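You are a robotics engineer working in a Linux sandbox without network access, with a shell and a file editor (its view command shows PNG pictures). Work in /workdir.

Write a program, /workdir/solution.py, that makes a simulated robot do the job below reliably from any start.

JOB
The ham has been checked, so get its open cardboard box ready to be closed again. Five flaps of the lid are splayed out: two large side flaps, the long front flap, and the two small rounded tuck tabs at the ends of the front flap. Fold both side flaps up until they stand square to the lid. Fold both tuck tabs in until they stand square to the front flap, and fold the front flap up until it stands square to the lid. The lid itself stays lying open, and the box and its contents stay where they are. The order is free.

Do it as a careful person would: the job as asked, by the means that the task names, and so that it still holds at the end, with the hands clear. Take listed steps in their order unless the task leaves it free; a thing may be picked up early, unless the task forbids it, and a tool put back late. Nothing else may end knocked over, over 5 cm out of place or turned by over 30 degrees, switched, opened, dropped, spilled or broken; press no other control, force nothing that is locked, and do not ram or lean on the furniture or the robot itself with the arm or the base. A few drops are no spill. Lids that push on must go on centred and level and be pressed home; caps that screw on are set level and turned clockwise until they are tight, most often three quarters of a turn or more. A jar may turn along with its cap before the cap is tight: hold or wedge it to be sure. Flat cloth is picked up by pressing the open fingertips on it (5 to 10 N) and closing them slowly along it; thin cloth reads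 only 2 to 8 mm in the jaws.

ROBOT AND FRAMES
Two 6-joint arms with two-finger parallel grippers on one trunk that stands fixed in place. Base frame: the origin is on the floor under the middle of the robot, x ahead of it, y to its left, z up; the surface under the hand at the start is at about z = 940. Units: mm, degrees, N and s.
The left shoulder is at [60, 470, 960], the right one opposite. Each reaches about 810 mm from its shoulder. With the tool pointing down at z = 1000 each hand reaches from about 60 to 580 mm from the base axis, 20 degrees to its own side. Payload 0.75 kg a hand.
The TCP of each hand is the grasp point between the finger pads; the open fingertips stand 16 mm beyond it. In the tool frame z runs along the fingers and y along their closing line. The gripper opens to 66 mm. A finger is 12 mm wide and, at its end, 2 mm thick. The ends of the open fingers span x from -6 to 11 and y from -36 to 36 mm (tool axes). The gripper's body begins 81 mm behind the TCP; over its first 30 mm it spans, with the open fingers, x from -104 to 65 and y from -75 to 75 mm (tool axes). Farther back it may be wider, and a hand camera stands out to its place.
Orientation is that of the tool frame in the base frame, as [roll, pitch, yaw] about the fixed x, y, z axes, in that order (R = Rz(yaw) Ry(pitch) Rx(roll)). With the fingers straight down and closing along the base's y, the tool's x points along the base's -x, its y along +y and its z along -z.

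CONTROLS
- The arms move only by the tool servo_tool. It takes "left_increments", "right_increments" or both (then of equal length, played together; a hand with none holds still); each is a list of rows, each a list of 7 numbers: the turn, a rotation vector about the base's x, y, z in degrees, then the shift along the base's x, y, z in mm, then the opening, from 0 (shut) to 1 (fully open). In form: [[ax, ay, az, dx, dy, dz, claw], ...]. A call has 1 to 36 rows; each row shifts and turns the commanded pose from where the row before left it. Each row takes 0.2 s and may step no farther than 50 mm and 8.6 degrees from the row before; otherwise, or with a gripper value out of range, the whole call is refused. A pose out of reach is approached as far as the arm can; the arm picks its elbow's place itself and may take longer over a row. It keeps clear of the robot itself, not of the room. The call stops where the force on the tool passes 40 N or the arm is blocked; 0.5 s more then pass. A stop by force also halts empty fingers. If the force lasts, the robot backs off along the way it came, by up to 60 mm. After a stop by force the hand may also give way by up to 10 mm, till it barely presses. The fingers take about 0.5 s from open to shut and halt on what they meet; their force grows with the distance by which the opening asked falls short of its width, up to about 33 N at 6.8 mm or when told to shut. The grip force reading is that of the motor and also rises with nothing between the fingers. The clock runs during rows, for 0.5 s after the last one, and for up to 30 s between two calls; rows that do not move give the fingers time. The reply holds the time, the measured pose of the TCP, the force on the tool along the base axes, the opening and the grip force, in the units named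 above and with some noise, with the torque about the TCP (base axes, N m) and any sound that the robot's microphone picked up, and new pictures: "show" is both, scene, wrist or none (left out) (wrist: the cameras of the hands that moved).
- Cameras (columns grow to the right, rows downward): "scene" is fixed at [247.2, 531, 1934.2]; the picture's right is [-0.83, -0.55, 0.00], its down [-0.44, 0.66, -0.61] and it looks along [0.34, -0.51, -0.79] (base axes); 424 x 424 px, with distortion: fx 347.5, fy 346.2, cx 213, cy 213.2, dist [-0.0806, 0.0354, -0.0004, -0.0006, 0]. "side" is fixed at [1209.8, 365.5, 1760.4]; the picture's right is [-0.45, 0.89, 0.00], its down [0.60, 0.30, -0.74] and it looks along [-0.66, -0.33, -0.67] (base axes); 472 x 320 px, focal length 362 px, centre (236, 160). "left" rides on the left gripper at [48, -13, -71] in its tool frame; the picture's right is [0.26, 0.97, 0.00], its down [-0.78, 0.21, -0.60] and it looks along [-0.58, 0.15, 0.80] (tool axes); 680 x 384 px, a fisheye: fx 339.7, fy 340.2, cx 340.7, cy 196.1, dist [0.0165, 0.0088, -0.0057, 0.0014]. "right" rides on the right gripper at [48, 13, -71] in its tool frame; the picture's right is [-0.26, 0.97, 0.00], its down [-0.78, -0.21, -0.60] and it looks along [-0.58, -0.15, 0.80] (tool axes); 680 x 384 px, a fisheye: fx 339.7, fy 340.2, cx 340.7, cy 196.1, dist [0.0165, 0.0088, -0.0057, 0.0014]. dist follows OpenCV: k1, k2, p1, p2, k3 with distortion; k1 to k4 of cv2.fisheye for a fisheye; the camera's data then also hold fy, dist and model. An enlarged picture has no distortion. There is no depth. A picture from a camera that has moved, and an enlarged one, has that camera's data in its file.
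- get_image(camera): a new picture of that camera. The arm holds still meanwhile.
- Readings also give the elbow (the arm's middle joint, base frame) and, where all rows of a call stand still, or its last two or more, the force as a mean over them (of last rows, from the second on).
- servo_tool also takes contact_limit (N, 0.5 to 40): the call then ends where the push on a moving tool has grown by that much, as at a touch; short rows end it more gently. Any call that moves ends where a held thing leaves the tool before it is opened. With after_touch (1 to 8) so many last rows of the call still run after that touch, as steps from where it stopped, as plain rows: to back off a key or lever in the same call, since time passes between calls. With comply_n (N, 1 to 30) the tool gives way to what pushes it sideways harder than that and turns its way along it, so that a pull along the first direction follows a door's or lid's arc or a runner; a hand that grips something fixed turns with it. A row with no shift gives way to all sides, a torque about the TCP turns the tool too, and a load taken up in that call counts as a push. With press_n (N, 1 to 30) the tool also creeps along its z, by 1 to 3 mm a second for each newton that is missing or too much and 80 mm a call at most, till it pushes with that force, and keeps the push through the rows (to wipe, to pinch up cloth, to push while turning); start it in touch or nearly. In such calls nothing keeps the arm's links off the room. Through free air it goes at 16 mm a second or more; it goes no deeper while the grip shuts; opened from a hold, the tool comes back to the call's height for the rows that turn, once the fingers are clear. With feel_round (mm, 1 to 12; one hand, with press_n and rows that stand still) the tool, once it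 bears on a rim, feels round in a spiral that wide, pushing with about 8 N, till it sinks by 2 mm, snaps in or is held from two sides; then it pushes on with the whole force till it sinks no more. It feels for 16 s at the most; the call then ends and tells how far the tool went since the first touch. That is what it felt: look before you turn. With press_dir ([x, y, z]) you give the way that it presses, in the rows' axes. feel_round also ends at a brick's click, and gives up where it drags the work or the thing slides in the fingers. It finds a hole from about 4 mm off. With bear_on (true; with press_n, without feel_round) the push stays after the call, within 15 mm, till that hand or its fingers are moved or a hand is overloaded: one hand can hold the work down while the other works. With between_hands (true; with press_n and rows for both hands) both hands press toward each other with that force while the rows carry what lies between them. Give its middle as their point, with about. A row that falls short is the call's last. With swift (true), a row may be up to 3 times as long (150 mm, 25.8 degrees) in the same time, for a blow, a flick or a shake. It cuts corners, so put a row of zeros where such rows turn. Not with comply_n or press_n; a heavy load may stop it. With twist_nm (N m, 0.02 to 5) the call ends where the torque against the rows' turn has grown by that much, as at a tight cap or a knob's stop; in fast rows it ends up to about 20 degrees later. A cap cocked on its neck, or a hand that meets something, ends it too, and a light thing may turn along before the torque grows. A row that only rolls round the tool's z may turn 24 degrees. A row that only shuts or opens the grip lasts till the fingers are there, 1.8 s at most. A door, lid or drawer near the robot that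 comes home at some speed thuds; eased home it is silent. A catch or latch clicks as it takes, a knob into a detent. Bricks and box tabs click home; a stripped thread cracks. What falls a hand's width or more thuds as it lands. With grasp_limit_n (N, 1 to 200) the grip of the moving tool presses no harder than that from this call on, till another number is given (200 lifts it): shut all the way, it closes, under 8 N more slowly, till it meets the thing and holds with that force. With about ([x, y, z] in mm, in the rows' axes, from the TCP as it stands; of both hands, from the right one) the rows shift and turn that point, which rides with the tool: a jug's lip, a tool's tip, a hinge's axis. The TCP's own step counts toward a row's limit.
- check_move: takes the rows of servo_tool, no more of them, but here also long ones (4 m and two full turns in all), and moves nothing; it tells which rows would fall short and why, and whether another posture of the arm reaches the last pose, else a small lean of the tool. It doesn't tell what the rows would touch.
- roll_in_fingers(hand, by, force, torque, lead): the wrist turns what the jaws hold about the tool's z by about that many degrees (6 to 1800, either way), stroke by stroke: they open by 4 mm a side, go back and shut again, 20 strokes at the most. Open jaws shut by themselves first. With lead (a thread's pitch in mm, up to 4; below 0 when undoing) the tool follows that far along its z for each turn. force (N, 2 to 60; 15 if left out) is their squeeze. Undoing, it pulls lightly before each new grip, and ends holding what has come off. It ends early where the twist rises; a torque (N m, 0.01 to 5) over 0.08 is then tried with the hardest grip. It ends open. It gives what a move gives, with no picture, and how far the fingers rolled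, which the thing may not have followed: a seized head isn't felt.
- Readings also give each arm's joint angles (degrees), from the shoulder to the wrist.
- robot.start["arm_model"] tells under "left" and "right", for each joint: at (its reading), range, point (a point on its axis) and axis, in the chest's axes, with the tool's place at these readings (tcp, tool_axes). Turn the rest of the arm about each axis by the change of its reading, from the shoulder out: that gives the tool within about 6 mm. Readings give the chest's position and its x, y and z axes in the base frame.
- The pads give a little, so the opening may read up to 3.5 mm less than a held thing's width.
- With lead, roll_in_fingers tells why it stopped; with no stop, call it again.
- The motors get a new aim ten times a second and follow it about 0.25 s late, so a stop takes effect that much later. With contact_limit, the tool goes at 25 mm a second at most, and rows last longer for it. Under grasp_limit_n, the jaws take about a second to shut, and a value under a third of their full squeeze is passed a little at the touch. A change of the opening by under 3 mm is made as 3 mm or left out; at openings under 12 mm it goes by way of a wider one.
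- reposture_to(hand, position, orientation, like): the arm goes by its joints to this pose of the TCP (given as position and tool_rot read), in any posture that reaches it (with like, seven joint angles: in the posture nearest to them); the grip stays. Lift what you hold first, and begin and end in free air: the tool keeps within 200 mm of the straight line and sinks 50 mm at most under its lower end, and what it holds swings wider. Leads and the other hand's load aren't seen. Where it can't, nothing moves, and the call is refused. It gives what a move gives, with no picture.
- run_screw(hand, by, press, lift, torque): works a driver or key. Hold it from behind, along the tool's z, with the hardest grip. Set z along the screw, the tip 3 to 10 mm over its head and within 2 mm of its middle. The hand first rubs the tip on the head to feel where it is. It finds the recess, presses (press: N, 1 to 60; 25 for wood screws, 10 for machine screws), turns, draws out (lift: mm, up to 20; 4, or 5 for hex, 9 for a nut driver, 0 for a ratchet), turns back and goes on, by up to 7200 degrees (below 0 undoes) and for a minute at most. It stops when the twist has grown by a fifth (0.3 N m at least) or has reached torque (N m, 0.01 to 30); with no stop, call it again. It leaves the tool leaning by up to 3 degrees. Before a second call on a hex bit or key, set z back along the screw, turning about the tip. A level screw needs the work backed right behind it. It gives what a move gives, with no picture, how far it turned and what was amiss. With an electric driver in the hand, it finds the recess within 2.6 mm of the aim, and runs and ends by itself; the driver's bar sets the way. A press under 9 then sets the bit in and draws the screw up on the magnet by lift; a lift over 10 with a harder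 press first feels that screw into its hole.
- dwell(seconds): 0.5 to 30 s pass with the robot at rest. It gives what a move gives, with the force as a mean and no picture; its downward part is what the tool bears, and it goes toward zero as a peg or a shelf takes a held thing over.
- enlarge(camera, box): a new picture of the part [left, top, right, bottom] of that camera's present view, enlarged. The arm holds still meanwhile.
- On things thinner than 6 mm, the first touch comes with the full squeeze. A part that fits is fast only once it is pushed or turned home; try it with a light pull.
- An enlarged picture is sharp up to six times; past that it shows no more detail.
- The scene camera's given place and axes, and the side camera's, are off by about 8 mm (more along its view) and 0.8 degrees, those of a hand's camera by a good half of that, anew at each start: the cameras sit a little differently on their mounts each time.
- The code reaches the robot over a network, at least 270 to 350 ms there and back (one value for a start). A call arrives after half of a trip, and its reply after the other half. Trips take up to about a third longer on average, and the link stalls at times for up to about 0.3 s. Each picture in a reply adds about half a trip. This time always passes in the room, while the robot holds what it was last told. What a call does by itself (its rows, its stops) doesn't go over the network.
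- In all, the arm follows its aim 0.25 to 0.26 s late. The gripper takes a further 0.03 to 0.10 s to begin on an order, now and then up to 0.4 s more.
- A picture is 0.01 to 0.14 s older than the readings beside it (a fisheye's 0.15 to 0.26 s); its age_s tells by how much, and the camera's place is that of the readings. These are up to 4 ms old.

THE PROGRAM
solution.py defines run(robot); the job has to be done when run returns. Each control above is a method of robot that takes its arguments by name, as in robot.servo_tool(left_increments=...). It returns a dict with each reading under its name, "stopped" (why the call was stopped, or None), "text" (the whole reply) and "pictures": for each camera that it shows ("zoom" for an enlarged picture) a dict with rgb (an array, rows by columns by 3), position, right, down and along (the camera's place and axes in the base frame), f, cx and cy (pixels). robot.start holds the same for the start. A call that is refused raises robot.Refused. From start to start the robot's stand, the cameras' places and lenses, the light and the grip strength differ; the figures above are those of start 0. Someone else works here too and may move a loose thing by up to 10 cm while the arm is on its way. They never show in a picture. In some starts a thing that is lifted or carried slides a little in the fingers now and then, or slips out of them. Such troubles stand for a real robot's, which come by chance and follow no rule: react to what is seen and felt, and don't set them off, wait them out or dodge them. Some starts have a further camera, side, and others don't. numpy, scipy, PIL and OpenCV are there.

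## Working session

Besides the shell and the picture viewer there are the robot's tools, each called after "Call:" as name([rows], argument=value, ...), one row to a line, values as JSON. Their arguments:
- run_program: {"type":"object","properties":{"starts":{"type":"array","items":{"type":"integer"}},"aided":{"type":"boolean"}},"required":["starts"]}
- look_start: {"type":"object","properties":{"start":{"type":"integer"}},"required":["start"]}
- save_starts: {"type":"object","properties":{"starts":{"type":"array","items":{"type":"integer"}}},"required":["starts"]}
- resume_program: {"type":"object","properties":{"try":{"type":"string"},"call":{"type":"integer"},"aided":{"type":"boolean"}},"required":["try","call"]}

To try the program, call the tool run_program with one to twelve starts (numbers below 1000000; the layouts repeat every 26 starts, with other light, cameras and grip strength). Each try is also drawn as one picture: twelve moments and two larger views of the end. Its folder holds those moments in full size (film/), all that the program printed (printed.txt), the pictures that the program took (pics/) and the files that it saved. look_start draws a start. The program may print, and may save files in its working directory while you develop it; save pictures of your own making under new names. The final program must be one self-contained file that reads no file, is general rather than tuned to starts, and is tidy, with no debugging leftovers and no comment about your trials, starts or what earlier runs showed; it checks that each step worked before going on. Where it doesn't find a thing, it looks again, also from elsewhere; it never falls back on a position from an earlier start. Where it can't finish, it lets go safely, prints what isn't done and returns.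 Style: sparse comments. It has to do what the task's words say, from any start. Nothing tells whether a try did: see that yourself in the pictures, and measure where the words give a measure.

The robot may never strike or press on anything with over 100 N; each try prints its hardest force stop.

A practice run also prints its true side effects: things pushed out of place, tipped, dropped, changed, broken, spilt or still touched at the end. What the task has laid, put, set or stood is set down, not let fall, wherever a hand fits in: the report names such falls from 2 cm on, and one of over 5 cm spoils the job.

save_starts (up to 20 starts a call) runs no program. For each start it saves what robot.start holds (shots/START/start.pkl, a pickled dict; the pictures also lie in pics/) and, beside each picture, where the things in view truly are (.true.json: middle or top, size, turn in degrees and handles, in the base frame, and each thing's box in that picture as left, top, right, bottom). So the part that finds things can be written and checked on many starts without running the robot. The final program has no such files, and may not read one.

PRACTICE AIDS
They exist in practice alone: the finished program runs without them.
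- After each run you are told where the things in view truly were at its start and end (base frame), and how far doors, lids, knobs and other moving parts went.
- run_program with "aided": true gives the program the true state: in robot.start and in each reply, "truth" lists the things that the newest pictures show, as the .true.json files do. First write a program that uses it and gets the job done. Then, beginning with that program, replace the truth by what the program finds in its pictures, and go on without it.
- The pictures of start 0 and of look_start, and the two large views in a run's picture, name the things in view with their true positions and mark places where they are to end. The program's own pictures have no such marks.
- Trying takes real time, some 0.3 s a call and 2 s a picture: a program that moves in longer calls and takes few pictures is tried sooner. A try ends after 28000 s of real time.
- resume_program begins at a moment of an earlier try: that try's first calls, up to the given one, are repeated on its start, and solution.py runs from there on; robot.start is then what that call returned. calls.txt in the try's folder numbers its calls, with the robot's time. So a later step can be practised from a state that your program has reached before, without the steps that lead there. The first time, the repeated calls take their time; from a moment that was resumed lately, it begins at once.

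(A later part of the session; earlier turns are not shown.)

```bash
cd /workdir && cat dev/mk.sh && echo ------- && cat dev/e7.py && echo ------- && cat dev/push2.py && echo ------- && cat dev/lib1.py && echo ------- && cat dev/card0.py
```

```text
cd /workdir; cat dev/lib1.py dev/card0.py > solution.py; sed 1d dev/push2.py >> solution.py; cat dev/$1 >> solution.py
-------
SG={'left':1,'right':-1}
KEY={'near side flap':'left side','far side flap':'right side','near tuck tab':'left tab','far tuck tab':'right tab','front flap':'front'}
DATA=True
def true_ang(r,ang):
    T=truth(r)
    for k,n in KEY.items():
        if k in T: ang[n]=T[k]['now'] if n!='front' else 90-T[k]['now']
    if 'box lid' in T: ang['lid']=T['box lid']['now']
    return ang
def proj(c,P):
    q=(P-c['position'])@np.column_stack([c['right'],c['down'],c['along']])
    return np.c_[c['f']*q[:,0]/q[:,2]+c['cx'],c['f']*q[:,1]/q[:,2]+c['cy']]
def run(robot):
    b=Bot(robot); T=truth(robot.start)
    O=np.array([T['near tuck tab']['pivot'][0],(T['near tuck tab']['pivot'][1]+T['far tuck tab']['pivot'][1])/2,T['near tuck tab']['pivot'][2]])
    lid=list(lidframe(*O)); rest=tuple(lid); ang=true_ang(robot.start,{'lid':196.8}); looks=[]
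    hinge=lid[0]+lid[1][:,0]*312.3
    def setlid():
        R=lidframe(*O,tilt=ang['lid']-180)[1];lid[:]=hinge-R[:,0]*312.3,R
    def view(h,k): return view_pose((lid[0],None),SG[h],k)
    def peek(tag):
        true_ang(robot.get_image(camera='scene'),ang);print(tag,{k:round(v,1) for k,v in ang.items()})
    def look():
        L={'pics':[]}
        for k in ((1,0) if DATA else (0,)):
            r=b.go({h:[view(h,k)] for h in SG},hold=1,tag='view')
            for h in (SG if DATA else ()):
                x=robot.get_image(camera=h); L['pics'].append((h+str(k),x['pictures'][h],{a:v for a,v in r.items() if a not in('pictures','text')}));true_ang(x,ang)
        rd={a:v for a,v in r.items() if a not in('pictures','text')}
        for cam in (('scene','side') if DATA else ()):
            if cam not in robot.start['pictures']: continue
            c=robot.start['pictures'][cam];Hh,W=c['rgb'].shape[:2]
            for h,s in SG.items():
                P=np.array([(u,s*v,n) for u in(-130,320) for v in(180,420) for n in(0,135)])@lid[1].T+lid[0]
                uv=proj(c,P);box=[max(0,uv[:,0].min()),max(0,uv[:,1].min()),min(W,uv[:,0].max()),min(Hh,uv[:,1].max())]
                x=robot.enlarge(camera=cam,box=[int(v) for v in box]);L['pics'].append((cam+'_'+h,x['pictures']['zoom'],rd));true_ang(x,ang)
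        if not DATA: peek('')
        setlid();L['ang']=dict(ang);L['lid']=tuple(lid);looks.append(L);print('LOOK',{k:round(v,1) for k,v in ang.items()})
    def reach(rd,h,name,theta):
        p,R=pose(rd,h);H,a,r,m=axes(name,{**ang,name:theta})
        tips=np.array([(x,y,16) for x in(-6,6) for y in(-33,33)])@R.T+p
        d=((tips-lid[0])@lid[1]-H);o=np.argsort(d@m);k=o[3] if name.endswith('tab') else o[1]
        return d[k]@m+THICK/2,d[k]@r
    off={n:0. for n in FLAPS}
    def push(h,n,t1,step=15):
        def P(t,o=0,l=0): return push_pose(lid,ang,n,SG[h],t,1,IN[n.split()[-1]],off[n]+o,l)
        t0=ang[n]
        b.go({h:[P(t0,-22,70)]},tag='pre')
        b.go({h:[P(t0,-22,60)]},tag='pre')
        b.go({h:[P(t0,-22,0)]},step=20,tag='in')
        ts=t0+10
        for fr in (0.5,1):
            te=t0+10+(t1+4-t0-10)*fr
            b.go({h:[P(t) for t in np.linspace(ts,te,4)[1:]]},step=step,tag='arc');ts=te
        m=lid[1]@axes(n,{**ang,n:t1})[3]
        for i in range(6):
            gap=off[n]-reach(b.last,h,n,t1)[0]
            if gap<.6:break
            p,R=pose(b.last,h);b.go({h:[(p+m*gap*.9,R)]},step=3,hold=1,tag='creep %.1f'%gap)
        end=b.last;p,R=pose(b.last,h)
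        b.go({h:[(p-m*18,R),(p-m*18-R[:,2]*70,R),view(h,0)]},step=25,tag='out')
        return end
    def rnd(jobs):
        ends={n:push(h,n,t) for h,n,t in jobs}
        look()
        for h,n,t in jobs:
            o,r=reach(ends[n],h,n,ang[n]);print('RESULT',n,'goal',t,'got',round(ang[n],1),'off',round(off[n],1),'->',round(o,1),'r',round(r),'lid',ang['lid']);off[n]=o
    def press(h):
        s=SG[h]
        b.go({h:[press_pose(lid,ang,s,50)]},tag='pre');b.go({h:[press_pose(lid,ang,s,25)]},tag='pre')
        goal=press_pose(rest,ang,s,0);N=rest[1][:,2]
        b.go({h:[press_pose(lid,ang,s,0),press_pose(rest,ang,s,6)]},step=8,tag='press')
        for i in range(5):
            p,R=pose(b.last,h);gap=(p-goal[0])@N
            if gap<1:break
            b.go({h:[(p-N*gap*.9,R)]},step=3,hold=1,tag='creep %.1f'%gap)
        peek('pressed');p,R=pose(b.last,h)
        b.go({h:[(p+N*45,R),view(h,0)]},step=25,tag='out');look()
    look()
    for t in (15,0): rnd([(h,h+' side',t) for h in SG])
    h='left' if O[1]>-10 else 'right'
    for t in (35,12): rnd([(h,'front',t)])
    press(h)
    rnd([(h,'front',0)])
    for t in (15,0): rnd([(h,h+' tab',t) for h in SG])
    pickle.dump({'start':robot.start,'looks':looks},open('data.pkl','wb'))
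-------
from card0 import *
def push_pose(lid,ang,name,s,theta,way,g,off=0,back=0):
    H,a,r,m=axes(name,{**ang,name:theta})
    if name=='front': a=a*s
    l,k=(np.radians(np.interp(theta,(0,60),g[x])) for x in('lean','skew'))
    m=m*way
    d=m*np.sin(l)-r*np.cos(l); y=m*np.cos(l)+r*np.sin(l)
    z=d*np.cos(k)+a*np.sin(k)
    if g.get('rolled'): y=d*np.sin(k)-a*np.cos(k)
    depth=g['edge']-g['r']
    tip=H+a*g['a']+r*g['r']+m*(off-THICK/2-depth*np.tan(max(0,-l)))
    p=tip-(16+back)*z+33*y
    y=y*way*s*(1 if name=='front' else -1)
    y=y*g.get('flip',1)
    R=np.column_stack([np.cross(y,z),y,z])
    return lid[0]+lid[1]@p,lid[1]@R
def press_pose(lid,ang,s,up,pitch=32):
    H,a,r,m=axes('front',ang);k=np.radians(pitch)
    z=np.array([np.cos(k),0,-np.sin(k)]);x=np.array([-np.sin(k),0,-np.cos(k)])
    p=H+a*s*200+r*132+N_*up+12*z-16*x
    return lid[0]+lid[1]@p,lid[1]@np.column_stack([x,np.cross(z,x),z])
def view_pose(lid,s,k):
    off,z,x=[([-75,385,210],[.5,-.22,-.84],[-.1,1,0]),([-120,310,205],[.52,-.15,-.84],[-1,.5,0])][k]
    f=np.array([1,s,1]);z=z*f/np.linalg.norm(z);x=x*f-z*(x*f@z);x/=np.linalg.norm(x)
    return lid[0]+off*f,np.column_stack([x,np.cross(z,x),z])
IN={'side':dict(a=76,r=100,edge=128,lean=(32,2),skew=(38,25)),
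   'tab':dict(a=52,r=84,edge=108,lean=(115,78),skew=(-38,-38),rolled=1,flip=-1),
   'front':dict(a=200,r=104,edge=132,lean=(35,-12),skew=(-5,-5))}
-------
import numpy as np, pickle, time
from scipy.spatial.transform import Rotation as Rot
def unit(v):
    v=np.asarray(v,float); return v/np.linalg.norm(v)
def frame(z, xhint):
    z=unit(z); x=np.asarray(xhint,float); x=unit(x-z*(x@z)); return np.column_stack([x,np.cross(z,x),z])
def pose(r,h):
    return np.array(r[h+'_position'],float), Rot.from_euler('xyz',r[h+'_tool_rot'],degrees=True).as_matrix()
def truth(r):
    return {x['name']:x for x in r.get('truth') or []}
class Bot:
    def __init__(s,robot):
        s.r=robot; s.last=robot.start
    def rows(s,h,goals,step,turn):
        p,R=pose(s.last,h); out=[]
        for q,Q in goals:
            rv=Rot.from_matrix(Q@R.T).as_rotvec(degrees=True)
            n=int(max(1,np.ceil(np.linalg.norm(q-p)/step),np.ceil(np.linalg.norm(rv)/turn)))
            out+=[[*(rv/n),*((q-p)/n),1]]*n
            p,R=q,Q
        return out
    def go(s,goals,step=35,turn=7,hold=0,tag='',**kw):
        rows={h:s.rows(h,g,step,turn) for h,g in goals.items()}
        n=max(map(len,rows.values()))+hold
        for h in rows: rows[h]=rows[h]+[[0]*6+[1]]*(n-len(rows[h]))
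        for i in range(0,n,36):
            a={h+'_increments':[list(map(float,x)) for x in rows[h][i:i+36]] for h in rows}
            s.last=s.r.servo_tool(**a,**kw)
            extra=[l for l in s.last['text'].split('\n') if not l.startswith(('time','left_','right_','chest','left joints','right joints'))]
            if extra: print('EXTRA',extra)
            if s.last['stopped']: break
        for h,g in goals.items():
            p,R=pose(s.last,h)
            e=Rot.from_matrix(R@g[-1][1].T).as_rotvec(degrees=True)
            print('  ',tag,h,'t',s.last['time'],np.round(g[-1][0]),'err',np.round(p-g[-1][0],1),np.round(e,1),'F',s.last[h+'_contact_force'],s.last['stopped'] or '')
        return s.last
-------
import numpy as np
from scipy.spatial.transform import Rotation as Rot
U_,V_,N_=np.eye(3)
THICK=3.0
SIDE_V,TAB_V=299.0,310.5
SIDE=np.array([(12,2),(42,121),(53,128),(276,128),(283.5,122),(303.6,2)],float)
TAB=np.array([(8.8,2),(9.6,110),(17,117),(35,113.6),(57,106.6),(75.8,96.3),(92.1,82.9),(106.4,66.6),(117.9,46.2),(125.2,24.4),(128.2,2)])
FRONT=np.array([(-310,0),(-310,132),(310,132),(310,0)],float)
LID=np.array([(0,-310),(12,-301),(311,-301),(311,301),(12,301),(0,310)],float)
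FLAPS=['left side','right side','left tab','right tab','front']
OUT={'left side':SIDE,'right side':SIDE,'left tab':TAB,'right tab':TAB,'front':FRONT,'lid':LID}
def axes(name,ang):
    """hinge point, along, radial, inward normal in the lid frame"""
    if name=='lid': return np.zeros(3),U_,V_,N_
    t=np.radians(ang[name]); s=1 if name.startswith('left') else -1
    if name=='front': H,a,out,up=np.zeros(3),V_,-U_,N_
    elif name.endswith('side'): H,a,out,up=s*SIDE_V*V_,U_,s*V_,N_
    else:
        _,_,a,up=axes('front',ang); H,out=s*TAB_V*V_,s*V_
    return H,a,out*np.sin(t)+up*np.cos(t),-out*np.cos(t)+up*np.sin(t)
def lidframe(x,y,z=995,yaw=0,tilt=16.8):
    return np.array([x,y,z],float),Rot.from_euler('yz',[-tilt,yaw],degrees=True).as_matrix()

GRIP={'side':dict(a=110,r=92,beta=48,lean=lambda t:18),
      'tab':dict(a=52,r=72,beta=-35,lean=lambda t:15),
      'front':dict(a=220,r=98,beta=0,lean=lambda t:32-0.72*t)}
def push_pose(lid,ang,name,s,theta,way,off=0,lift=0,grip=None):
    """TCP pose with the pushing fingertip on the flap at theta; way=+1 folds in"""
    g=grip or GRIP[name.split()[-1]]
    H,a,r,m=axes(name,{**ang,name:theta})
    if name=='front': a=a*s
    b=np.radians(g['beta']); l=np.radians(g['lean'](theta) if way>0 else 5)
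    d=-r*np.cos(b)+a*np.sin(b); m=m*way
    z=d*np.cos(l)+m*np.sin(l); y=m*np.cos(l)-d*np.sin(l)
    tip=H+a*g['a']+r*g['r']+m*(off-THICK/2)-d*lift
    p=tip-16*z+33*y
    if name=='front': y=y*way*s
    else: y=-y*way*s
    R=np.column_stack([np.cross(y,z),y,z])
    return lid[0]+lid[1]@p,lid[1]@R
```

```bash
cd /workdir && cat dev/dr.py && echo ------- && cat dev/t2.py && echo ------- && cat dev/t3.py && echo ---- && cat dev/chk5.py
```

```text
import pickle,sys
from see import *
def draw(pic,fix,state,z=1):
    im=cv2.resize(pic.data['rgb'][:,:,::-1].copy(),None,fx=z,fy=z,interpolation=cv2.INTER_CUBIC)
    m=cv2.resize(pic.free,None,fx=z,fy=z,interpolation=cv2.INTER_NEAREST)==0;im[m]=im[m]//2+np.uint8([60,0,60])
    e=Edges(pic,fix,state)
    for p,o in zip(e.px,e.outer): cv2.circle(im,tuple(np.int32(((p+.5)*z-.5)*16)),20,(0,255,0) if o else (0,0,255),-1,cv2.LINE_AA,4)
    return im
def sheet(ims,n,path='/workdir/tmp/a.png'):
    h=max(i.shape[0] for i in ims);w=max(i.shape[1] for i in ims)
    ims=[np.pad(i,((0,h-i.shape[0]),(0,w-i.shape[1]),(0,0))) for i in ims];ims+=[ims[0]*0]*(-len(ims)%n)
    cv2.imwrite(path,np.vstack([np.hstack(ims[i:i+n]) for i in range(0,len(ims),n)]))
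def truestate(D,L):
    O,R=D['looks'][0]['lid']
    return np.r_[O+R[:,0]*312.3,0,L['ang']['lid']-180,[L['ang'][n] for n in FLAPS]]
def pics(L):
    out=[]
    for n,c,rd in L['pics']:
        cam=n.split('_')[0].rstrip('01');out.append((n.split('_')[0],Picture(c,cam,rd)))
    return out
-------
from dr import *
import glob
np.set_printoptions(precision=1,suppress=True,linewidth=200)
OUT={}
for r in sorted(glob.glob('../runs/01[23]_*')):
  D=pickle.load(open(r+'/data.pkl','rb'));fixes={};al=[]
  for k,L in enumerate(D['looks']):
    P=pics(L);st=truestate(D,L)
    pri={'state':(st,np.array([.1,.1,.1,.01,.01]+[.01]*5))}
    for key,p in P:
        fixes[key]=aim(p,fixes.get(key,np.zeros(6)),st,span=9 if p.camera in HANDS else 2)
        pri[key]=(np.zeros(6),np.array([5,5,5,15,15,15.]) if p.camera in HANDS else np.array([.8,.8,.8,8,8,8]))
    s,fixes,d,f=fit(P,st,fixes,pri,[8,6,4,3,2,1.5,1,1]);al.append(dict(fixes))
  OUT[r]=al;print(r)
  for key in fixes:
    a=np.array([f[key] for f in al]);print('  ',key.ljust(7),np.median(a,0),a.std(0),a[0])
pickle.dump(OUT,open('../tmp/fixes.pkl','wb'))
-------
from kin import *
from push2 import *
import glob,re
from lib1 import pose
np.set_printoptions(precision=1,suppress=True,linewidth=200)
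FX=pickle.load(open('../tmp/fixes.pkl','rb'))
def jac(h,q,P):
    p,R,_=fk(h,q);c=[]
    for d in np.eye(6)*.01:
        p2,R2,_=fk(h,q+d);w=Rot.from_matrix(R2@R.T).as_rotvec(degrees=True)/.01
        c.append(np.r_[w,(p2-p)/.01+np.cross(np.radians(w),P-p)])
    return np.array(c).T
cases=[]
for r,al in FX.items():
    D=pickle.load(open(r+'/data.pkl','rb'));L=D['looks'][0]
    res=[l.split() for l in open(r+'/printed.txt') if l.startswith('RESULT')]
    fh='left' if L['lid'][0][1]>-10 else 'right'
    for h,s in (('left',1),('right',-1)):
        obs=[]
        for n,c,rd in L['pics'][:4]:
            if n.startswith(h):
                q=np.array(rd[h+'_joint angles'])[J];p,R=pose(rd,h)
                obs.append((jac(h,q,c['position']),R,al[0][n],c['position']-p))
        tg=[]
        for name,k in ((h+' side',2),('front',6),(h+' tab',8)):
            if name=='front' and h!=fh: continue
            o=[float(x[-5]) for x in res if ' '.join(x[1:3]).startswith(name)][-1]
            Lk=D['looks'][k];p,R=push_pose(Lk['lid'],Lk['ang'],name,s,0,1,IN[name.split()[-1]])
            q,e=ik(h,p,R,home(h));H,a,rr,m=axes(name,Lk['ang']);g=IN[name.split()[-1]]
            tip=Lk['lid'][0]+Lk['lid'][1]@(H+a*g['a']*(s if name=='front' else 1)+rr*g['r'])
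            tg.append((name,jac(h,q,tip),R,tip-p,Lk['lid'][1]@m,-o))
        cases.append((r,h,obs,tg))
pickle.dump(cases,open('../tmp/cases.pkl','wb'))
def evalm(sj,sm=(.45,4.5),sn=(.3,2.),verbose=False):
    E=[];ll=0
    for r,h,obs,tg in cases:
        A=np.vstack([np.hstack([Jq,np.kron(np.eye(2),R)]) for Jq,R,f,_ in obs]);y=np.concatenate([o[2] for o in obs])
        S=np.diag(np.r_[sj,[sm[0]]*3,[sm[1]]*3]**2);Nn=np.diag(np.tile(np.repeat(sn,3),2)**2)
        C=A@S@A.T+Nn;x=S@A.T@np.linalg.solve(C,y);ll+=-.5*(y@np.linalg.solve(C,y)+np.linalg.slogdet(C)[1])
        e=[(n,m@Jq[3:]@x[:6],o) for n,Jq,R,lv,m,o in tg];E+=e
        if verbose: print(r[-7:],h[0],x,' '.join('%s %.1f/%.1f'%(n[-4:],a,b) for n,a,b in e))
    out=''
    for k in('side','front','tab'):
        d=np.array([(b,b-a) for n,a,b in E if n.endswith(k)]);out+=' %s raw %.1f+-%.1f res %.1f+-%.1f'%(k,d[:,0].mean(),d[:,0].std(),d[:,1].mean(),d[:,1].std())
    print(sj,sm,round(ll,1),out)
evalm([1,1,1,2,2,2],verbose=True)
for sj in ([.3,.3,.3,2,2,2],[.5,.5,.5,2,2,2],[2]*6,[1.5]*6,[1]*6,[.5,1,1,2,2,2],[.3,.5,.5,1.5,1.5,1.5]):
    for sm in ((.45,4.5),(.3,2.5),(1,2.5)): evalm(sj,sm)
----
from chk3 import *
import pv
OUTW={'side':dict(a=100,r=108,edge=128,lean=(0,0),skew=(40,40)),
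      'front':dict(a=220,r=110,edge=132,lean=(-22,-22),skew=(-15,-15))}
for lid,h,s in ((lidframe(617,-50),'left',1),(lidframe(617,-50),'right',-1),(lidframe(617,0),'left',1)):
  V=view_pose(lid,s,0)
  for fr,tb in ((69,60),(0,60),(0,0)):
    print(h,lid[0],fr,tb)
    for name,way,g in ((h+' side',-1,OUTW['side']),(h+' side',1,{**IN['side'],'a':76 if tb else 108}),('front',-1,OUTW['front']),('front',1,IN['front'])):
        if name=='front' and fr: continue
        ang={'left side':0,'right side':0,'left tab':tb,'right tab':tb,'front':fr};t=ang[name]=6*way
        A=push_pose(lid,ang,name,s,t,way,g,-20,60);B=push_pose(lid,ang,name,s,t,way,g,-20,0)
        path(h,lid,ang,V,A,'to pre');q=ik(h,*V,home(h))[0]
        q=report(h,lid,ang,*A,q,name+' pre %d'%way);q=report(h,lid,ang,*B,q,' in');ang[name]=0;q=report(h,lid,ang,*push_pose(lid,ang,name,s,0,way,g),q,'0')
```

```bash
cd /workdir && cat dev/kin.py && echo ------- && cat dev/chk3.py && echo ------- && cat dev/t1.py && echo ---- && cat dev/pv.py && cat runs/013_start2/printed.txt | head -150
```

```text
import numpy as np,pickle,cv2
from scipy.optimize import least_squares
from card0 import *
AM=pickle.load(open('/workdir/shots/0/start.pkl','rb'))['arm_model']
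J=[0,1,3,4,5,6]
def fk(h,q):
    m=AM[h];R=np.eye(3);t=np.zeros(3);pts=[]
    for k,j in enumerate(J):
        p=np.array(m['point'][j]);pts.append(R@p+t+[0,0,960])
        a=np.array(m['axis'][j]);Q=cv2.Rodrigues(a/np.linalg.norm(a)*np.radians(q[k]-m['at'][j]))[0]
        t=t+R@(p-Q@p);R=R@Q
    return R@m['tcp']+t+[0,0,960],R@np.array(m['tool_axes']).T,pts
def ik(h,p,R,q0):
    rg=np.array(AM[h]['range'])[J]
    def f(q):
        a,B,_=fk(h,q);return np.r_[a-p,300*Rot.from_matrix(B@R.T).as_rotvec()]
    s=least_squares(f,np.clip(q0,rg[:,0]+.1,rg[:,1]-.1),bounds=(rg[:,0],rg[:,1]));return s.x,np.linalg.norm(s.fun)
def home(h): return np.array(AM[h]['at'])[J]
def boxpts(x,y,z,n=7):
    return np.array([(a,b,c) for a in np.linspace(*x,n) for b in np.linspace(*y,n) for c in np.linspace(*z,3)])
FING=np.array([(x,sg*y,z) for z in np.linspace(16,-72,15) for sg in(1,-1) for w in [np.interp(-z,[-16,52,60,72],[6,31,22,22])] for x in np.linspace(-w,w,4) for y in (33,33+np.interp(-z,[-16,40],[3,22]))])
BODY=np.vstack([boxpts((-23,23),(-75,75),(-99,-72),8),boxpts((-104,-30),(-25,25),(-135,-88),5),boxpts((25,65),(-24,-2),(-92,-66),4),boxpts((-30,30),(-32,32),(-140,-99),4),boxpts((-30,30),(-32,32),(-230,-160),4)])
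def dist(lid,ang,name,P):
    H,a,r,m=axes(name,ang);Q=(P-lid[0])@lid[1]-H
    uv=np.c_[Q@a,Q@r];poly=OUT[name].astype(np.float32)
    d=np.array([max(0,-cv2.pointPolygonTest(poly,(float(u),float(v)),True)) for u,v in uv])
    return np.hypot(d,Q@m).min()
def report(h,lid,ang,p,R,q,tag):
    q,e=ik(h,p,R,q);F=p+FING@R.T;B=p+BODY@R.T
    print('%-14s'%tag,np.round(p),np.round(q),'e%.0f'%e,'reach %.0f'%np.linalg.norm(p-200*R[:,2]-[60,470 if h=='left' else -470,960]),'table %.0f'%(min(F[:,2].min(),B[:,2].min())-940),
      ' '.join('%s %.0f/%.0f'%(n[0]+n.split()[-1][:2],dist(lid,ang,n,F),dist(lid,ang,n,B)) for n in (h+' side',h+' tab','front','lid')))
    return q
-------
from kin import *
from push2 import *
def path(h,lid,ang,A,B,tag):
    out={}
    for t in np.linspace(0,1,9):
        p=A[0]+(B[0]-A[0])*t;R=Rot.from_rotvec(Rot.from_matrix(B[1]@A[1].T).as_rotvec()*t).as_matrix()@A[1]
        P=p+np.vstack([FING,BODY])@R.T
        for n in (h+' side',h+' tab','front'): out[n]=min(out.get(n,999),round(dist(lid,ang,n,P)))
    print('   path',tag,out)
if __name__=='__main__':
 for lid,h,s in ((lidframe(617,-50),'left',1),(lidframe(617,-50),'right',-1),(lidframe(567,0),'left',1)):
    ang={'left side':60,'right side':60,'left tab':60,'right tab':60,'front':69}
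    V=view_pose(lid,s,0);report(h,lid,ang,*V,home(h),'view');report(h,lid,ang,*view_pose(lid,s,1),home(h),'view')
    for name in (h+' side','front',h+' tab'):
        q=home(h);t0=ang[name];g=IN[name.split()[-1]]
        for t in (t0,15,0):
            ang[name]=t
            A=push_pose(lid,ang,name,s,t,1,g,-22,65);B=push_pose(lid,ang,name,s,t,1,g,-22,0)
            path(h,lid,ang,V,A,'to pre');path(h,lid,ang,A,B,'in')
            q=report(h,lid,ang,*A,q,name+' pre');q=report(h,lid,ang,*push_pose(lid,ang,name,s,t,1,g),q,'%d'%t)
        if name=='front':
            ang[name]=15
            path(h,lid,ang,V,press_pose(lid,ang,s,30),'to press');report(h,lid,ang,*press_pose(lid,ang,s,0),home(h),'press');ang[name]=0
    print()
-------
from dr import *
import time
np.set_printoptions(precision=1,suppress=True,linewidth=200)
D=pickle.load(open(sys.argv[1]+'/data.pkl','rb'));show=int(sys.argv[2])
fixes={}
for k,L in enumerate(D['looks']):
    t=time.time();P=pics(L);st=truestate(D,L)
    pri={'state':(st,np.array([.1,.1,.1,.01,.01]+[.01]*5))}
    for key,p in P:
        fixes[key]=aim(p,fixes.get(key,np.zeros(6)),st,span=8 if p.camera in HANDS else 2)
        pri[key]=(np.zeros(6),np.array([3,3,3,6,6,6.]) if p.camera in HANDS else np.array([.8,.8,.8,8,8,8]))
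    s,fixes,d,f=fit(P,st,fixes,pri,[6,4,3,2,1.5,1,1])
    print(k,st[4:],' '.join(f'{a} {b}' for a,b in fixes.items()))
    if k==show: sheet([draw(p,fixes[key],s,1.5) for key,p in P[:4]],2);sheet([draw(p,fixes[key],s,2) for key,p in P[4:]],2,'/workdir/tmp/b.png')
    pri['state']=(st,np.array([.1,.1,.1,.01,5]+[10.]*5))
    s,_,d,f=fit(P,st,fixes,pri,[2,1.5,1,1]);print('    err',(s-st)[4:],'doubt',np.round(d[4:]*10,1),'found',f*10,round(time.time()-t,1))
----
import sys; sys.path.insert(0,'/workdir/dev')
from kin import *
from lib1 import frame,unit
S0=pickle.load(open('/workdir/shots/0/start.pkl','rb'))
def camtool(h):
    c=S0['pictures'][h];R=Rot.from_euler('xyz',S0[h+'_tool_rot'],degrees=True).as_matrix();p=np.array(S0[h+'_position'])
    return (c['position']-p)@R,R.T@np.column_stack([c['right'],c['down'],c['along']])
def proj(c,pos,R,P):
    q=(P-pos)@R
    r=np.hypot(q[:,0],q[:,1]);t=np.arctan2(r,q[:,2]);k=c['dist'];td=t*(1+k[0]*t**2+k[1]*t**4+k[2]*t**6+k[3]*t**8)
    return np.c_[c['f']*td*q[:,0]/r+c['cx'],c['fy']*td*q[:,1]/r+c['cy']]
def render(h,p,R,lid,ang):
    c=S0['pictures'][h];im=c['rgb'][:,:,::-1].copy();dark=im.max(2)<85;im[~dark]=(60,80,120);bg=im.copy()
    o,Q=camtool(h);pos=p+R@o;Rc=R@Q
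    yy,xx=np.mgrid[0:384,0:680];x=(xx-c['cx'])/c['f'];y=(yy-c['cy'])/c['fy'];t=np.hypot(x,y)+1e-9
    d=np.dstack([np.sin(t)*x/t,np.sin(t)*y/t,np.cos(t)])@Rc.T@lid[1];C=(pos-lid[0])@lid[1];best=np.full(xx.shape,1e9)
    for k,n in enumerate(OUT):
        H,a,r,m=axes(n,ang);s=((H-C)@m)/(d@m);X=C+d*s[...,None]-H
        M=np.zeros((800,800),np.uint8);cv2.fillPoly(M,[np.int32(OUT[n]+400)],1)
        ok=(M[np.clip(X@r+400,0,799).astype(int),np.clip(X@a+400,0,799).astype(int)]>0)&(s>0)&(s<best)
        best[ok]=s[ok];im[ok]=[(200,200,80),(200,200,80),(80,220,80),(80,220,80),(80,160,250),(170,210,240)][k]
    im[dark]=bg[dark];return im
if __name__=='__main__':
  rows=[]
  for lid in (lidframe(617,-50),):
    for h,s,off,z,xh in [('left',1,[-95,355,185],[.42,-.18,-.89],[-.3,1,0]),('left',1,[-70,380,190],[.5,-.25,-.83],[-.1,1,0]),('left',1,[-110,330,190],[.62,-.3,-.72],[-1,.6,0]),('left',1,[-100,260,190],[.62,.1,-.78],[-1,.3,0])]:
        p=lid[0]+np.array(off)*[1,s,1];R=frame(np.array(z)*[1,s,1],np.array(xh)*[1,s,1]);row=[]
        for a in ((60,60,69),(0,60,0),(0,0,0)):
            ang={'left side':a[0],'right side':a[0],'left tab':a[1],'right tab':a[1],'front':a[2]}
            report(h,lid,ang,p,R,home(h),'view');row.append(render(h,p,R,lid,ang))
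        rows.append(np.hstack(row))
  cv2.imwrite('/workdir/tmp/a.png',np.vstack(rows))
   view left t 2.3 [ 447.  310. 1200.] err [-3.3  2.7 -2.1] [0.  0.5 0.2] F [-10.8, 5.6, -9.6] 
   view right t 2.3 [ 447. -310. 1200.] err [-1.7 -2.1 -3.6] [ 0.2  0.7 -0.4] F [-12.0, -6.7, -12.9] 
   view left t 6.3 [ 492.  386. 1205.] err [ 3.8 -4.  -0.2] [-0.7  0.6 -0.8] F [-12.2, -0.3, -10.4] 
   view right t 6.3 [ 492. -384. 1205.] err [-0.7  1.1  1.6] [0.8 0.4 0.9] F [-12.3, -0.7, -9.7] 
LOOK {'lid': 196.8, 'left side': 60.1, 'right side': 60.1, 'left tab': 60.0, 'right tab': 60.0, 'front': 69.2}
   pre left t 14.4 [ 577.  451. 1098.] err [-1.  -0.7  1.4] [0.8 0.6 0.1] F [0.8, -0.4, 5.8] 
   pre left t 15.5 [ 583.  443. 1095.] err [-1.2  2.5 -0.5] [-0.   0.4  0. ] F [-4.8, 0.7, 2.6] 
   in left t 17.2 [ 614.  395. 1078.] err [-1.5 -0.6 -2.7] [0.2 0.3 0.3] F [-16.1, -1.4, -1.1] 
   arc left t 19.2 [ 602.  363. 1116.] err [  8.6   2.1 -16.4] [-0.4  1.3 -0.4] F [19.4, 3.0, 1.2] 
   arc left t 21.6 [ 595.  318. 1135.] err [ 1.4 -1.6  0.2] [ 0.6  0.2 -0.6] F [15.9, 0.8, 1.1] 
   creep 4.2 left t 23.0 [ 596.  312. 1136.] err [-1.   0.3 -0.1] [0.3 0.  0.1] F [13.6, 0.2, -0.3] 
   creep 0.8 left t 24.3 [ 595.  312. 1136.] err [-0.   0.7  0.1] [0. 0. 0.] F [12.1, -0.3, -0.3] 
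   creep 0.8 left t 25.6 [ 595.  312. 1136.] err [-0.1 -1.2  0.1] [-0.  -0.1  0. ] F [10.0, 1.5, -0.3] 
   out left t 30.3 [ 492.  386. 1205.] err [-3.9  2.1 17.5] [-1.6  1.5 -1.8] F [-11.6, 1.8, -13.7] 
   pre right t 34.6 [ 577. -450. 1098.] err [0.1 3.  1.4] [-1.1  0.1  0.4] F [2.5, -1.2, 6.1] 
   pre right t 35.7 [ 583. -442. 1095.] err [ 0.1 -3.3 -0.5] [ 0.2  0.4 -0.6] F [1.3, -1.4, 4.9] 
   in right t 37.4 [ 614. -394. 1078.] err [-2.   0.3 -5.6] [0.3 0.8 0.1] F [-17.9, 2.3, -2.0] 
   arc right t 39.4 [ 602. -362. 1116.] err [  8.   -2.4 -12.8] [ 0.3  1.  -0.1] F [20.8, -3.8, 1.5] 
   arc right t 41.5 [ 595. -317. 1135.] err [ 1.5  2.8 -1. ] [-0.8  0.4  0.6] F [16.2, 0.2, 2.5] 
   creep 3.4 right t 43.0 [ 596. -311. 1135.] err [-0.8 -0.1 -1.2] [-0.2 -0.   0.1] F [10.6, 0.1, -0.5] 
   creep 0.7 right t 44.3 [ 595. -310. 1134.] err [-0.5  0.5 -0.2] [-0.   0.1 -0.1] F [7.4, -1.3, -1.9] 
   out right t 49.0 [ 492. -384. 1205.] err [-4.4 -1.1 16.3] [1.7 2.  2. ] F [-13.0, -1.6, -15.7] 
   view left t 51.9 [ 447.  310. 1200.] err [ 3.8 -2.3 -9.4] [ 1.6  1.2 -0.3] F [14.7, -5.1, 10.7] 
   view right t 51.9 [ 447. -310. 1200.] err [ 3.8  3.2 -5.5] [-1.8  1.2 -0. ] F [16.1, 5.5, 12.7] 
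   view left t 56.0 [ 492.  386. 1205.] err [-5.8  1.2  8.6] [-1.6  0.3 -0.5] F [-13.0, -0.8, -13.2] 
   view right t 56.0 [ 492. -384. 1205.] err [-6.6 -1.   7.8] [1.4 0.6 0.4] F [-16.1, -0.9, -15.4] 
LOOK {'lid': 196.0, 'left side': 16.3, 'right side': 12.6, 'left tab': 60.2, 'right tab': 60.2, 'front': 69.2}
RESULT left side goal 15 got 16.3 off 0.0 -> 2.4 r 93 lid 196.0
RESULT right side goal 15 got 12.6 off 0.0 -> -4.3 r 90 lid 196.0
   pre left t 63.3 [ 546.  368. 1166.] err [  6.3   2.4 -14.2] [1.1 2.2 0.2] F [17.2, 2.9, 5.1] 
   pre left t 64.4 [ 554.  363. 1161.] err [0.1 0.8 0.1] [-0.4  0.3  0.3] F [17.7, 1.2, 4.5] 
   in left t 66.1 [ 597.  331. 1134.] err [-10.   -0.4  11.4] [-0.3 -1.4  0.2] F [-14.1, 2.5, -5.1] 
   arc left t 67.6 [ 595.  308. 1141.] err [ 1.3  0.2 -3.4] [ 0.2  0.5 -0.3] F [-11.9, 3.9, -5.1] 
   arc left t 69.1 [ 594.  285. 1141.] err [ 2.4 -0.2 -7.1] [ 0.2  0.5 -0.2] F [-8.5, 4.2, -5.4] 
EXTRA ['heard: thud']
   creep 4.8 left t 70.7 [ 596.  281. 1134.] err [-0.2 -0.1  4.5] [ 0.  -0.3 -0.1] F [-9.7, 4.3, -3.3] 
   out left t 75.3 [ 491.  386. 1209.] err [-0.2 -0.7  7.9] [-1.6  1.2 -1.1] F [-12.7, 2.9, -13.4] 
   pre right t 79.2 [ 545. -365. 1167.] err [  6.   -2.4 -11.8] [-1.4  1.8 -0.1] F [16.2, -1.0, 6.2] 
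   pre right t 80.3 [ 552. -360. 1162.] err [ 0.3  0.8 -0.8] [ 0.5  0.2 -0.5] F [16.7, -0.5, 5.6] 
   in right t 81.8 [ 596. -330. 1135.] err [-7.5  0.3  8.6] [ 0.  -0.7  0.2] F [-15.9, -3.8, -7.3] 
   arc right t 83.3 [ 595. -310. 1139.] err [ 1.6 -0.2 -3.3] [-0.1  0.1 -0.2] F [-5.7, -2.8, -2.6] 
   arc right t 84.8 [ 594. -291. 1141.] err [ 1.4 -0.3 -8.1] [-0.4  0.9  0.1] F [-6.9, -2.2, -7.0] 
   creep 5.3 right t 86.3 [ 596. -286. 1133.] err [-0.6 -0.3  1. ] [-0.1 -0.3 -0. ] F [-8.1, -2.9, -6.9] 
   creep 0.9 right t 87.5 [ 595. -286. 1134.] err [-0.2  0.8  0.7] [-0.  -0.1 -0.1] F [-8.3, -3.0, -6.1] 
   out right t 92.2 [ 491. -384. 1209.] err [-1.2  0.  12.1] [1.6 2.2 1.1] F [-16.0, -2.3, -17.2] 
   view left t 95.2 [ 446.  310. 1204.] err [ 6.1 -2.4 -9.3] [1.8 1.4 0.1] F [8.1, -2.3, 0.8] 
   view right t 95.2 [ 446. -310. 1204.] err [ 6.4  3.4 -6.5] [-2.   0.7  0.1] F [13.0, 5.2, 7.8] 
   view left t 99.1 [ 491.  386. 1209.] err [-8.   1.5  9. ] [-1.8  0.3 -0.7] F [-13.0, 0.3, -12.6] 
   view right t 99.1 [ 491. -384. 1209.] err [-6.7 -3.2  6.8] [1.1 0.9 0.3] F [-14.4, 0.6, -16.7] 
LOOK {'lid': 196.0, 'left side': 0.2, 'right side': -0.6, 'left tab': 60.2, 'right tab': 60.2, 'front': 69.2}
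RESULT left side goal 0 got 0.2 off 2.4 -> 2.4 r 94 lid 196.0
RESULT right side goal 0 got -0.6 off -4.3 -> -4.6 r 90 lid 196.0
   pre left t 105.1 [ 387.  208. 1035.] err [2.5 0.7 6.8] [-0.4  0.1 -0.3] F [1.6, 0.0, 6.3] 
   pre left t 106.2 [ 397.  207. 1032.] err [-3.  -0.9 -0.4] [ 0.1 -0.2 -0. ] F [-1.5, -0.8, 6.4] 
   in left t 107.9 [ 454.  202. 1015.] err [-1.7  3.3 -5.9] [ 1.1  0.2 -0. ] F [-8.9, 8.0, 0.1] 
   arc left t 109.6 [ 464.  202. 1056.] err [  1.8  -3.9 -18.7] [1.5 0.8 0.3] F [-0.5, -3.1, -8.7] 
   arc left t 111.6 [ 483.  202. 1094.] err [-0.5 -2.7  7.2] [-0.9  0.1 -0.3] F [-5.3, 4.0, -7.2] 
   creep 2.0 left t 112.9 [ 483.  199. 1103.] err [-0.   0.5  1.2] [-0.3  0.1  0.1] F [-3.8, 3.6, -6.7] 
   out left t 116.4 [ 491.  386. 1209.] err [-1.1  1.9 11.5] [-0.6 -1.1  1.1] F [-12.7, 0.2, -13.2] 
   view left t 119.3 [ 446.  310. 1204.] err [ 8.3 -1.8 -8.5] [1.  1.4 0.1] F [15.8, -6.4, 9.4] 
   view right t 119.3 [ 446. -310. 1204.] err [ 4.2  2.9 -6.8] [-1.1  1.2 -0.2] F [4.8, 1.5, -0.7] 
   view left t 123.3 [ 491.  386. 1209.] err [-7.6  2.7  7.6] [-1.4  0.  -0.6] F [-14.5, -0.3, -14.6] 
   view right t 123.3 [ 491. -384. 1209.] err [-5.1 -2.7  4.6] [1.5 0.6 0.5] F [-15.6, -1.4, -15.8] 
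LOOK {'lid': 189.8, 'left side': 0.2, 'right side': -0.6, 'left tab': 60.3, 'right tab': 60.3, 'front': 54.2}
RESULT front goal 35 got 54.2 off 0.0 -> -0.8 r 86 lid 189.8
   pre left t 129.0 [ 399.  208. 1127.] err [1.  2.1 6.3] [-0.7 -0.1 -0.4] F [1.9, 1.5, 4.2] 
   pre left t 130.1 [ 408.  207. 1122.] err [-2.3 -1.3  0.3] [0.3 0.1 0.1] F [-2.1, -1.1, 6.2] 
   in left t 131.8 [ 457.  202. 1089.] err [-2.9  1.1 -7.3] [1.1 0.6 0. ] F [-10.6, 8.1, -2.0] 
   arc left t 133.8 [ 484.  202. 1133.] err [ 1.  -2.9 -2.6] [-0.3 -0.2 -0.2] F [-11.3, 10.5, -8.2] 
   arc left t 136.2 [ 521.  202. 1160.] err [ 1.4 -0.6  0.2] [-0.1  0.2  0.1] F [-14.7, 10.2, -8.8] 
   creep 5.8 left t 137.6 [ 527.  201. 1162.] err [1.1 0.1 0.6] [-0.1 -0.1 -0.1] F [-15.2, 10.8, -10.8] 
   out left t 140.9 [ 483.  386. 1242.] err [2.7 0.2 3.1] [ 0.2 -0.4  0.6] F [-14.8, 0.1, -17.7] 
   view left t 143.8 [ 438.  310. 1237.] err [ 7.3 -1.2 -9.6] [0.8 1.1 0.2] F [15.2, -5.0, 12.0] 
   view right t 143.8 [ 438. -310. 1237.] err [ 3.3  1.2 -7.6] [-1.4  1.3  0.1] F [-6.4, -4.1, -13.4] 
   view left t 147.8 [ 483.  386. 1242.] err [-7.4  2.5 10. ] [-1.5  0.3 -0.8] F [-15.4, -0.3, -16.2] 
   view right t 147.8 [ 483. -384. 1242.] err [-4.9 -0.8  7.1] [1.6 0.6 0.4] F [-15.9, -0.6, -18.8] 
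LOOK {'lid': 188.3, 'left side': 0.2, 'right side': -0.6, 'left tab': 60.3, 'right tab': 60.3, 'front': 14.8}
RESULT front goal 12 got 14.8 off -0.8 -> 0.2 r 95 lid 188.3
   pre left t 154.6 [ 515.  200. 1221.] err [-1.7  0.8 -3.7] [0.9 0.7 0.2] F [-10.1, 12.7, -8.6] 
   pre left t 155.7 [ 519.  200. 1196.] err [-1.3 -2.   6. ] [-0.6 -0.2  0.2] F [0.2, -2.6, 6.3] 
   press left t 158.6 [ 512.  200. 1125.] err [ 3.8  1.2 -6.6] [0.3 0.3 0.4] F [5.7, -5.3, 3.8] 
pressed {'lid': 196.9, 'left side': 0.2, 'right side': -0.6, 'left tab': 60.3, 'right tab': 60.3, 'front': 16.3}
   out left t 163.2 [ 482.  386. 1250.] err [-1.3 -0.4  3.1] [-1.1  0.7 -0.3] F [-14.5, 0.9, -16.6] 
   view left t 166.0 [ 437.  310. 1245.] err [ 8.  -3.4 -8.7] [ 1.3  1.6 -0.3] F [16.2, -6.3, 13.4] 
   view right t 166.0 [ 437. -310. 1245.] err [ 6.1  2.3 -9.1] [-1.2  1.   0.3] F [8.3, 2.3, 2.4] 
   view left t 170.0 [ 482.  386. 1250.] err [-9.1  2.1  9.1] [-1.8  0.2 -0.5] F [-14.6, -0.5, -17.9] 
   view right t 170.0 [ 482. -384. 1250.] err [-6.7 -2.9  7.8] [ 1.6  0.4 -0. ] F [-14.5, -0.2, -16.7] 
LOOK {'lid': 196.9, 'left side': 0.2, 'right side': -0.6, 'left tab': 60.3, 'right tab': 60.3, 'front': 16.9}
   pre left t 175.6 [ 438.  208. 1144.] err [-0.7  3.1  6.8] [-0.2  0.1  0.2] F [-1.0, 1.1, 6.9] 
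   pre left t 176.9 [ 446.  207. 1138.] err [-1.8 -2.8 -2.2] [ 0.2 -0.2 -0.2] F [-2.0, -0.9, 7.6] 
   in left t 178.6 [ 495.  202. 1104.] err [-1.1  3.  -6. ] [0.7 0.4 0. ] F [-11.4, 8.4, -3.5] 
   arc left t 180.3 [ 516.  202. 1118.] err [ 0.6 -3.2 -1.1] [-0.2 -0.1 -0.7] F [-11.6, 9.7, -6.1] 
   arc left t 181.8 [ 536.  202. 1127.] err [-0.3 -0.7 -0.8] [-0.1 -0.   0.1] F [-14.1, 9.3, -8.1] 
   creep 7.5 left t 183.5 [ 542.  201. 1128.] err [0.7 0.2 1.4] [-0.1 -0.1  0.1] F [-14.7, 9.7, -8.5] 
   out left t 186.9 [ 492.  386. 1204.] err [2.  1.3 2.6] [0.3 0.  0.5] F [-14.9, 1.3, -13.4] 
   view left t 189.8 [ 447.  310. 1199.] err [  8.   -2.1 -10.1] [0.9 1.3 0.1] F [9.8, -3.2, 2.3] 
   view right t 189.8 [ 447. -310. 1199.] err [ 4.3  3.  -9.8] [-1.4  1.  -0.2] F [15.9, 5.7, 13.2] 
   view left t 193.8 [ 492.  386. 1204.] err [-8.5  1.5  9.9] [-1.7  0.2 -0.6] F [-13.3, 0.2, -13.2] 
   view right t 193.8 [ 492. -384. 1204.] err [-6.1 -2.3  7.5] [1.4 1.  0.5] F [-15.4, -0.8, -15.0] 
LOOK {'lid': 196.7, 'left side': 0.2, 'right side': -0.6, 'left tab': 60.3, 'right tab': 60.3, 'front': 0.5}
RESULT front goal 0 got 0.5 off 0.2 -> 1.1 r 103 lid 196.7
   pre left t 202.1 [ 501.  454. 1058.] err [ 2.8  1.7 -6.5] [ 0.7  1.8 -0.5] F [13.0, 4.0, 0.3] 
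   pre left t 203.1 [ 508.  449. 1054.] err [0.  3.2 1.2] [-0.4  0.6  0.7] F [11.0, 5.9, 1.2] 
   in left t 205.1 [ 553.  418. 1029.] err [-3.9 -1.8  5.5] [ 0.1 -1.4  0.1] F [-14.1, 0.4, -0.3] 
   arc left t 206.7 [ 591.  396. 1041.] err [ 0.5  1.5 -1.8] [-0.   0.2  0.6] F [-14.4, -1.5, -1.4] 
   arc left t 208.2 [ 615.  368. 1048.] err [ 0.9  0.8 -0.3] [-0.1 -0.1 -0.2] F [-15.8, -0.9, -1.4] 
   creep 4.7 left t 209.7 [ 617.  364. 1048.] err [-0.7 -1.6  0.2] [-0.  -0.  -0.6] F [-16.8, 0.5, -1.3] 
   out left t 215.0 [ 492.  386. 1206.] err [ 12.4  -0.9 -14.6] [-0.2  3.3 -0.4] F [3.3, 0.2, -7.7] 
   pre right t 219.9 [ 501. -453. 1058.] err [ 1.7  1.  -6.2] [-1.1  2.   0.4] F [12.4, -3.8, 2.4] 
   pre right t 221.0 [ 508. -448. 1054.] err [-1.2 -3.2  3. ] [ 0.  -0.5 -0.7] F [7.6, -4.3, 3.1] 
   in right t 222.7 [ 553. -417. 1029.] err [-5.5  0.9 -0.5] [ 0.3 -0.3 -0.1] F [-13.7, 1.1, -0.2] 
   arc right t 224.3 [ 591. -395. 1041.] err [ 2.  -2.3 -0.8] [ 0.2  0.3 -0.2] F [-16.6, 1.3, -2.8] 
   arc right t 225.8 [ 615. -367. 1048.] err [-0.1  0.5 -0.8] [-0.1  0.  -0.1] F [-17.6, 1.5, -3.1] 
   creep 3.7 right t 227.3 [ 616. -363. 1047.] err [-0.2  0.3 -0.2] [0.1 0.  0.6] F [-16.1, -1.1, -2.2] 
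   out right t 232.6 [ 492. -384. 1206.] err [ 9.1  3.8 -9.1] [0.4 3.3 0.9] F [6.1, 0.7, 0.5] 
   view left t 235.5 [ 447.  310. 1201.] err [ 1.6 -2.5  1.4] [2.6 0.5 0.5] F [11.0, -3.5, 5.6] 
   view right t 235.5 [ 447. -310. 1201.] err [-0.7  2.4  5.9] [-3.3  0.1 -0.5] F [11.5, 4.9, 6.5] 
   view left t 239.6 [ 492.  386. 1206.] err [-8.7  1.8 10.2] [-1.7  0.3 -0.6] F [-12.2, 0.3, -11.8] 
   view right t 239.6 [ 492. -384. 1206.] err [-6.9 -2.9  6.8] [1.6 0.9 0.4] F [-15.8, -0.1, -16.2] 
LOOK {'lid': 196.7, 'left side': 0.2, 'right side': -0.6, 'left tab': 16.0, 'right tab': 10.3, 'front': 0.5}
RESULT left tab goal 15 got 16.0 off 0.0 -> 2.3 r 77 lid 196.7
RESULT right tab goal 15 got 10.3 off 0.0 -> -6.5 r 77 lid 196.7
   pre left t 247.4 [ 572.  430. 1080.] err [-0.8 -0.3  1.9] [ 1.5  0.4 -0.4] F [0.6, -0.4, 4.6] 
   pre left t 248.4 [ 577.  423. 1075.] err [ 0.1  3.5 -0.4] [-0.4  0.3  0.7] F [0.7, 1.8, 5.9] 
   in left t 250.1 [ 612.  383. 1047.] err [-3.1 -1.6 -4.5] [-0.2  0.7 -0.3] F [-14.6, -0.6, 0.0] 
   arc left t 251.6 [ 618.  360. 1049.] err [2.8 2.2 0.1] [ 0.1 -0.4  1. ] F [-17.8, -1.1, -1.9] 
   arc left t 253.1 [ 622.  346. 1050.] err [ 0.3  0.5 -0.5] [-0.1  0.2  0.1] F [-17.4, -0.3, -3.2] 
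EXTRA ['heard: thud']
   creep 3.7 left t 254.6 [ 623.  343. 1050.] err [-0.7 -0.8  0.2] [ 0.  -0.1 -0.4] F [-13.2, 0.9, -0.4] 
   out left t 259.9 [ 492.  386. 1206.] err [ 9.6 -1.7 -9.4] [ 0.2  3.2 -0.7] F [15.3, -1.0, 10.2] 
   pre right t 264.4 [ 577. -432. 1081.] err [-1.5  0.1  2.1] [-1.5  0.2  0.3] F [3.0, -0.5, 6.6] 
   pre right t 265.5 [ 582. -425. 1076.] err [-0.6 -1.7 -0.3] [ 0.2  0.6 -0.7] F [2.2, -1.1, 6.1] 
   in right t 267.2 [ 615. -383. 1048.] err [-2.8  0.3 -6.6] [ 0.4  0.9 -0.1] F [-18.3, 0.9, -1.9] 
   arc right t 268.6 [ 618. -364. 1049.] err [ 2.   0.8 -2.9] [-0.  -0.2 -0.3] F [-16.3, 0.8, -4.9] 
   arc right t 270.2 [ 622. -353. 1050.] err [ 0.3 -0.7  2.6] [ 0.  -0.2  0. ] F [-20.2, 0.3, -4.9] 
   creep 3.9 right t 271.7 [ 622. -350. 1053.] err [ 0.7 -0.1  0.3] [-0.   0.1  0.2] F [-6.3, -1.7, 1.1] 
   out right t 276.8 [ 492. -384. 1206.] err [ 8.1  3.3 -5.8] [0.2 3.  0.9] F [15.7, 1.2, 11.1] 
   view left t 279.8 [ 447.  310. 1201.] err [ 1.5 -2.2  1.2] [2.2 0.2 0.9] F [15.0, -5.1, 9.8] 
   view right t 279.8 [ 447. -310. 1201.] err [-0.   2.5  4.1] [-2.9  0.1 -0.5] F [15.2, 5.4, 11.9] 
   view left t 283.8 [ 492.  386. 1206.] err [-8.   2.9  9.6] [-1.2  0.2 -0.5] F [-12.1, 0.0, -12.2] 
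   view right t 283.8 [ 492. -384. 1206.] err [-7.7 -2.6  6.1] [1.4 1.1 0.3] F [-15.5, -0.3, -15.3] 
LOOK {'lid': 196.6, 'left side': 0.2, 'right side': -0.6, 'left tab': -1.2, 'right tab': 0.4, 'front': 0.5}
RESULT left tab goal 0 got -1.2 off 2.3 -> 1.1 r 78 lid 196.6
RESULT right tab goal 0 got 0.4 off -6.5 -> -6.4 r 79 lid 196.6
```

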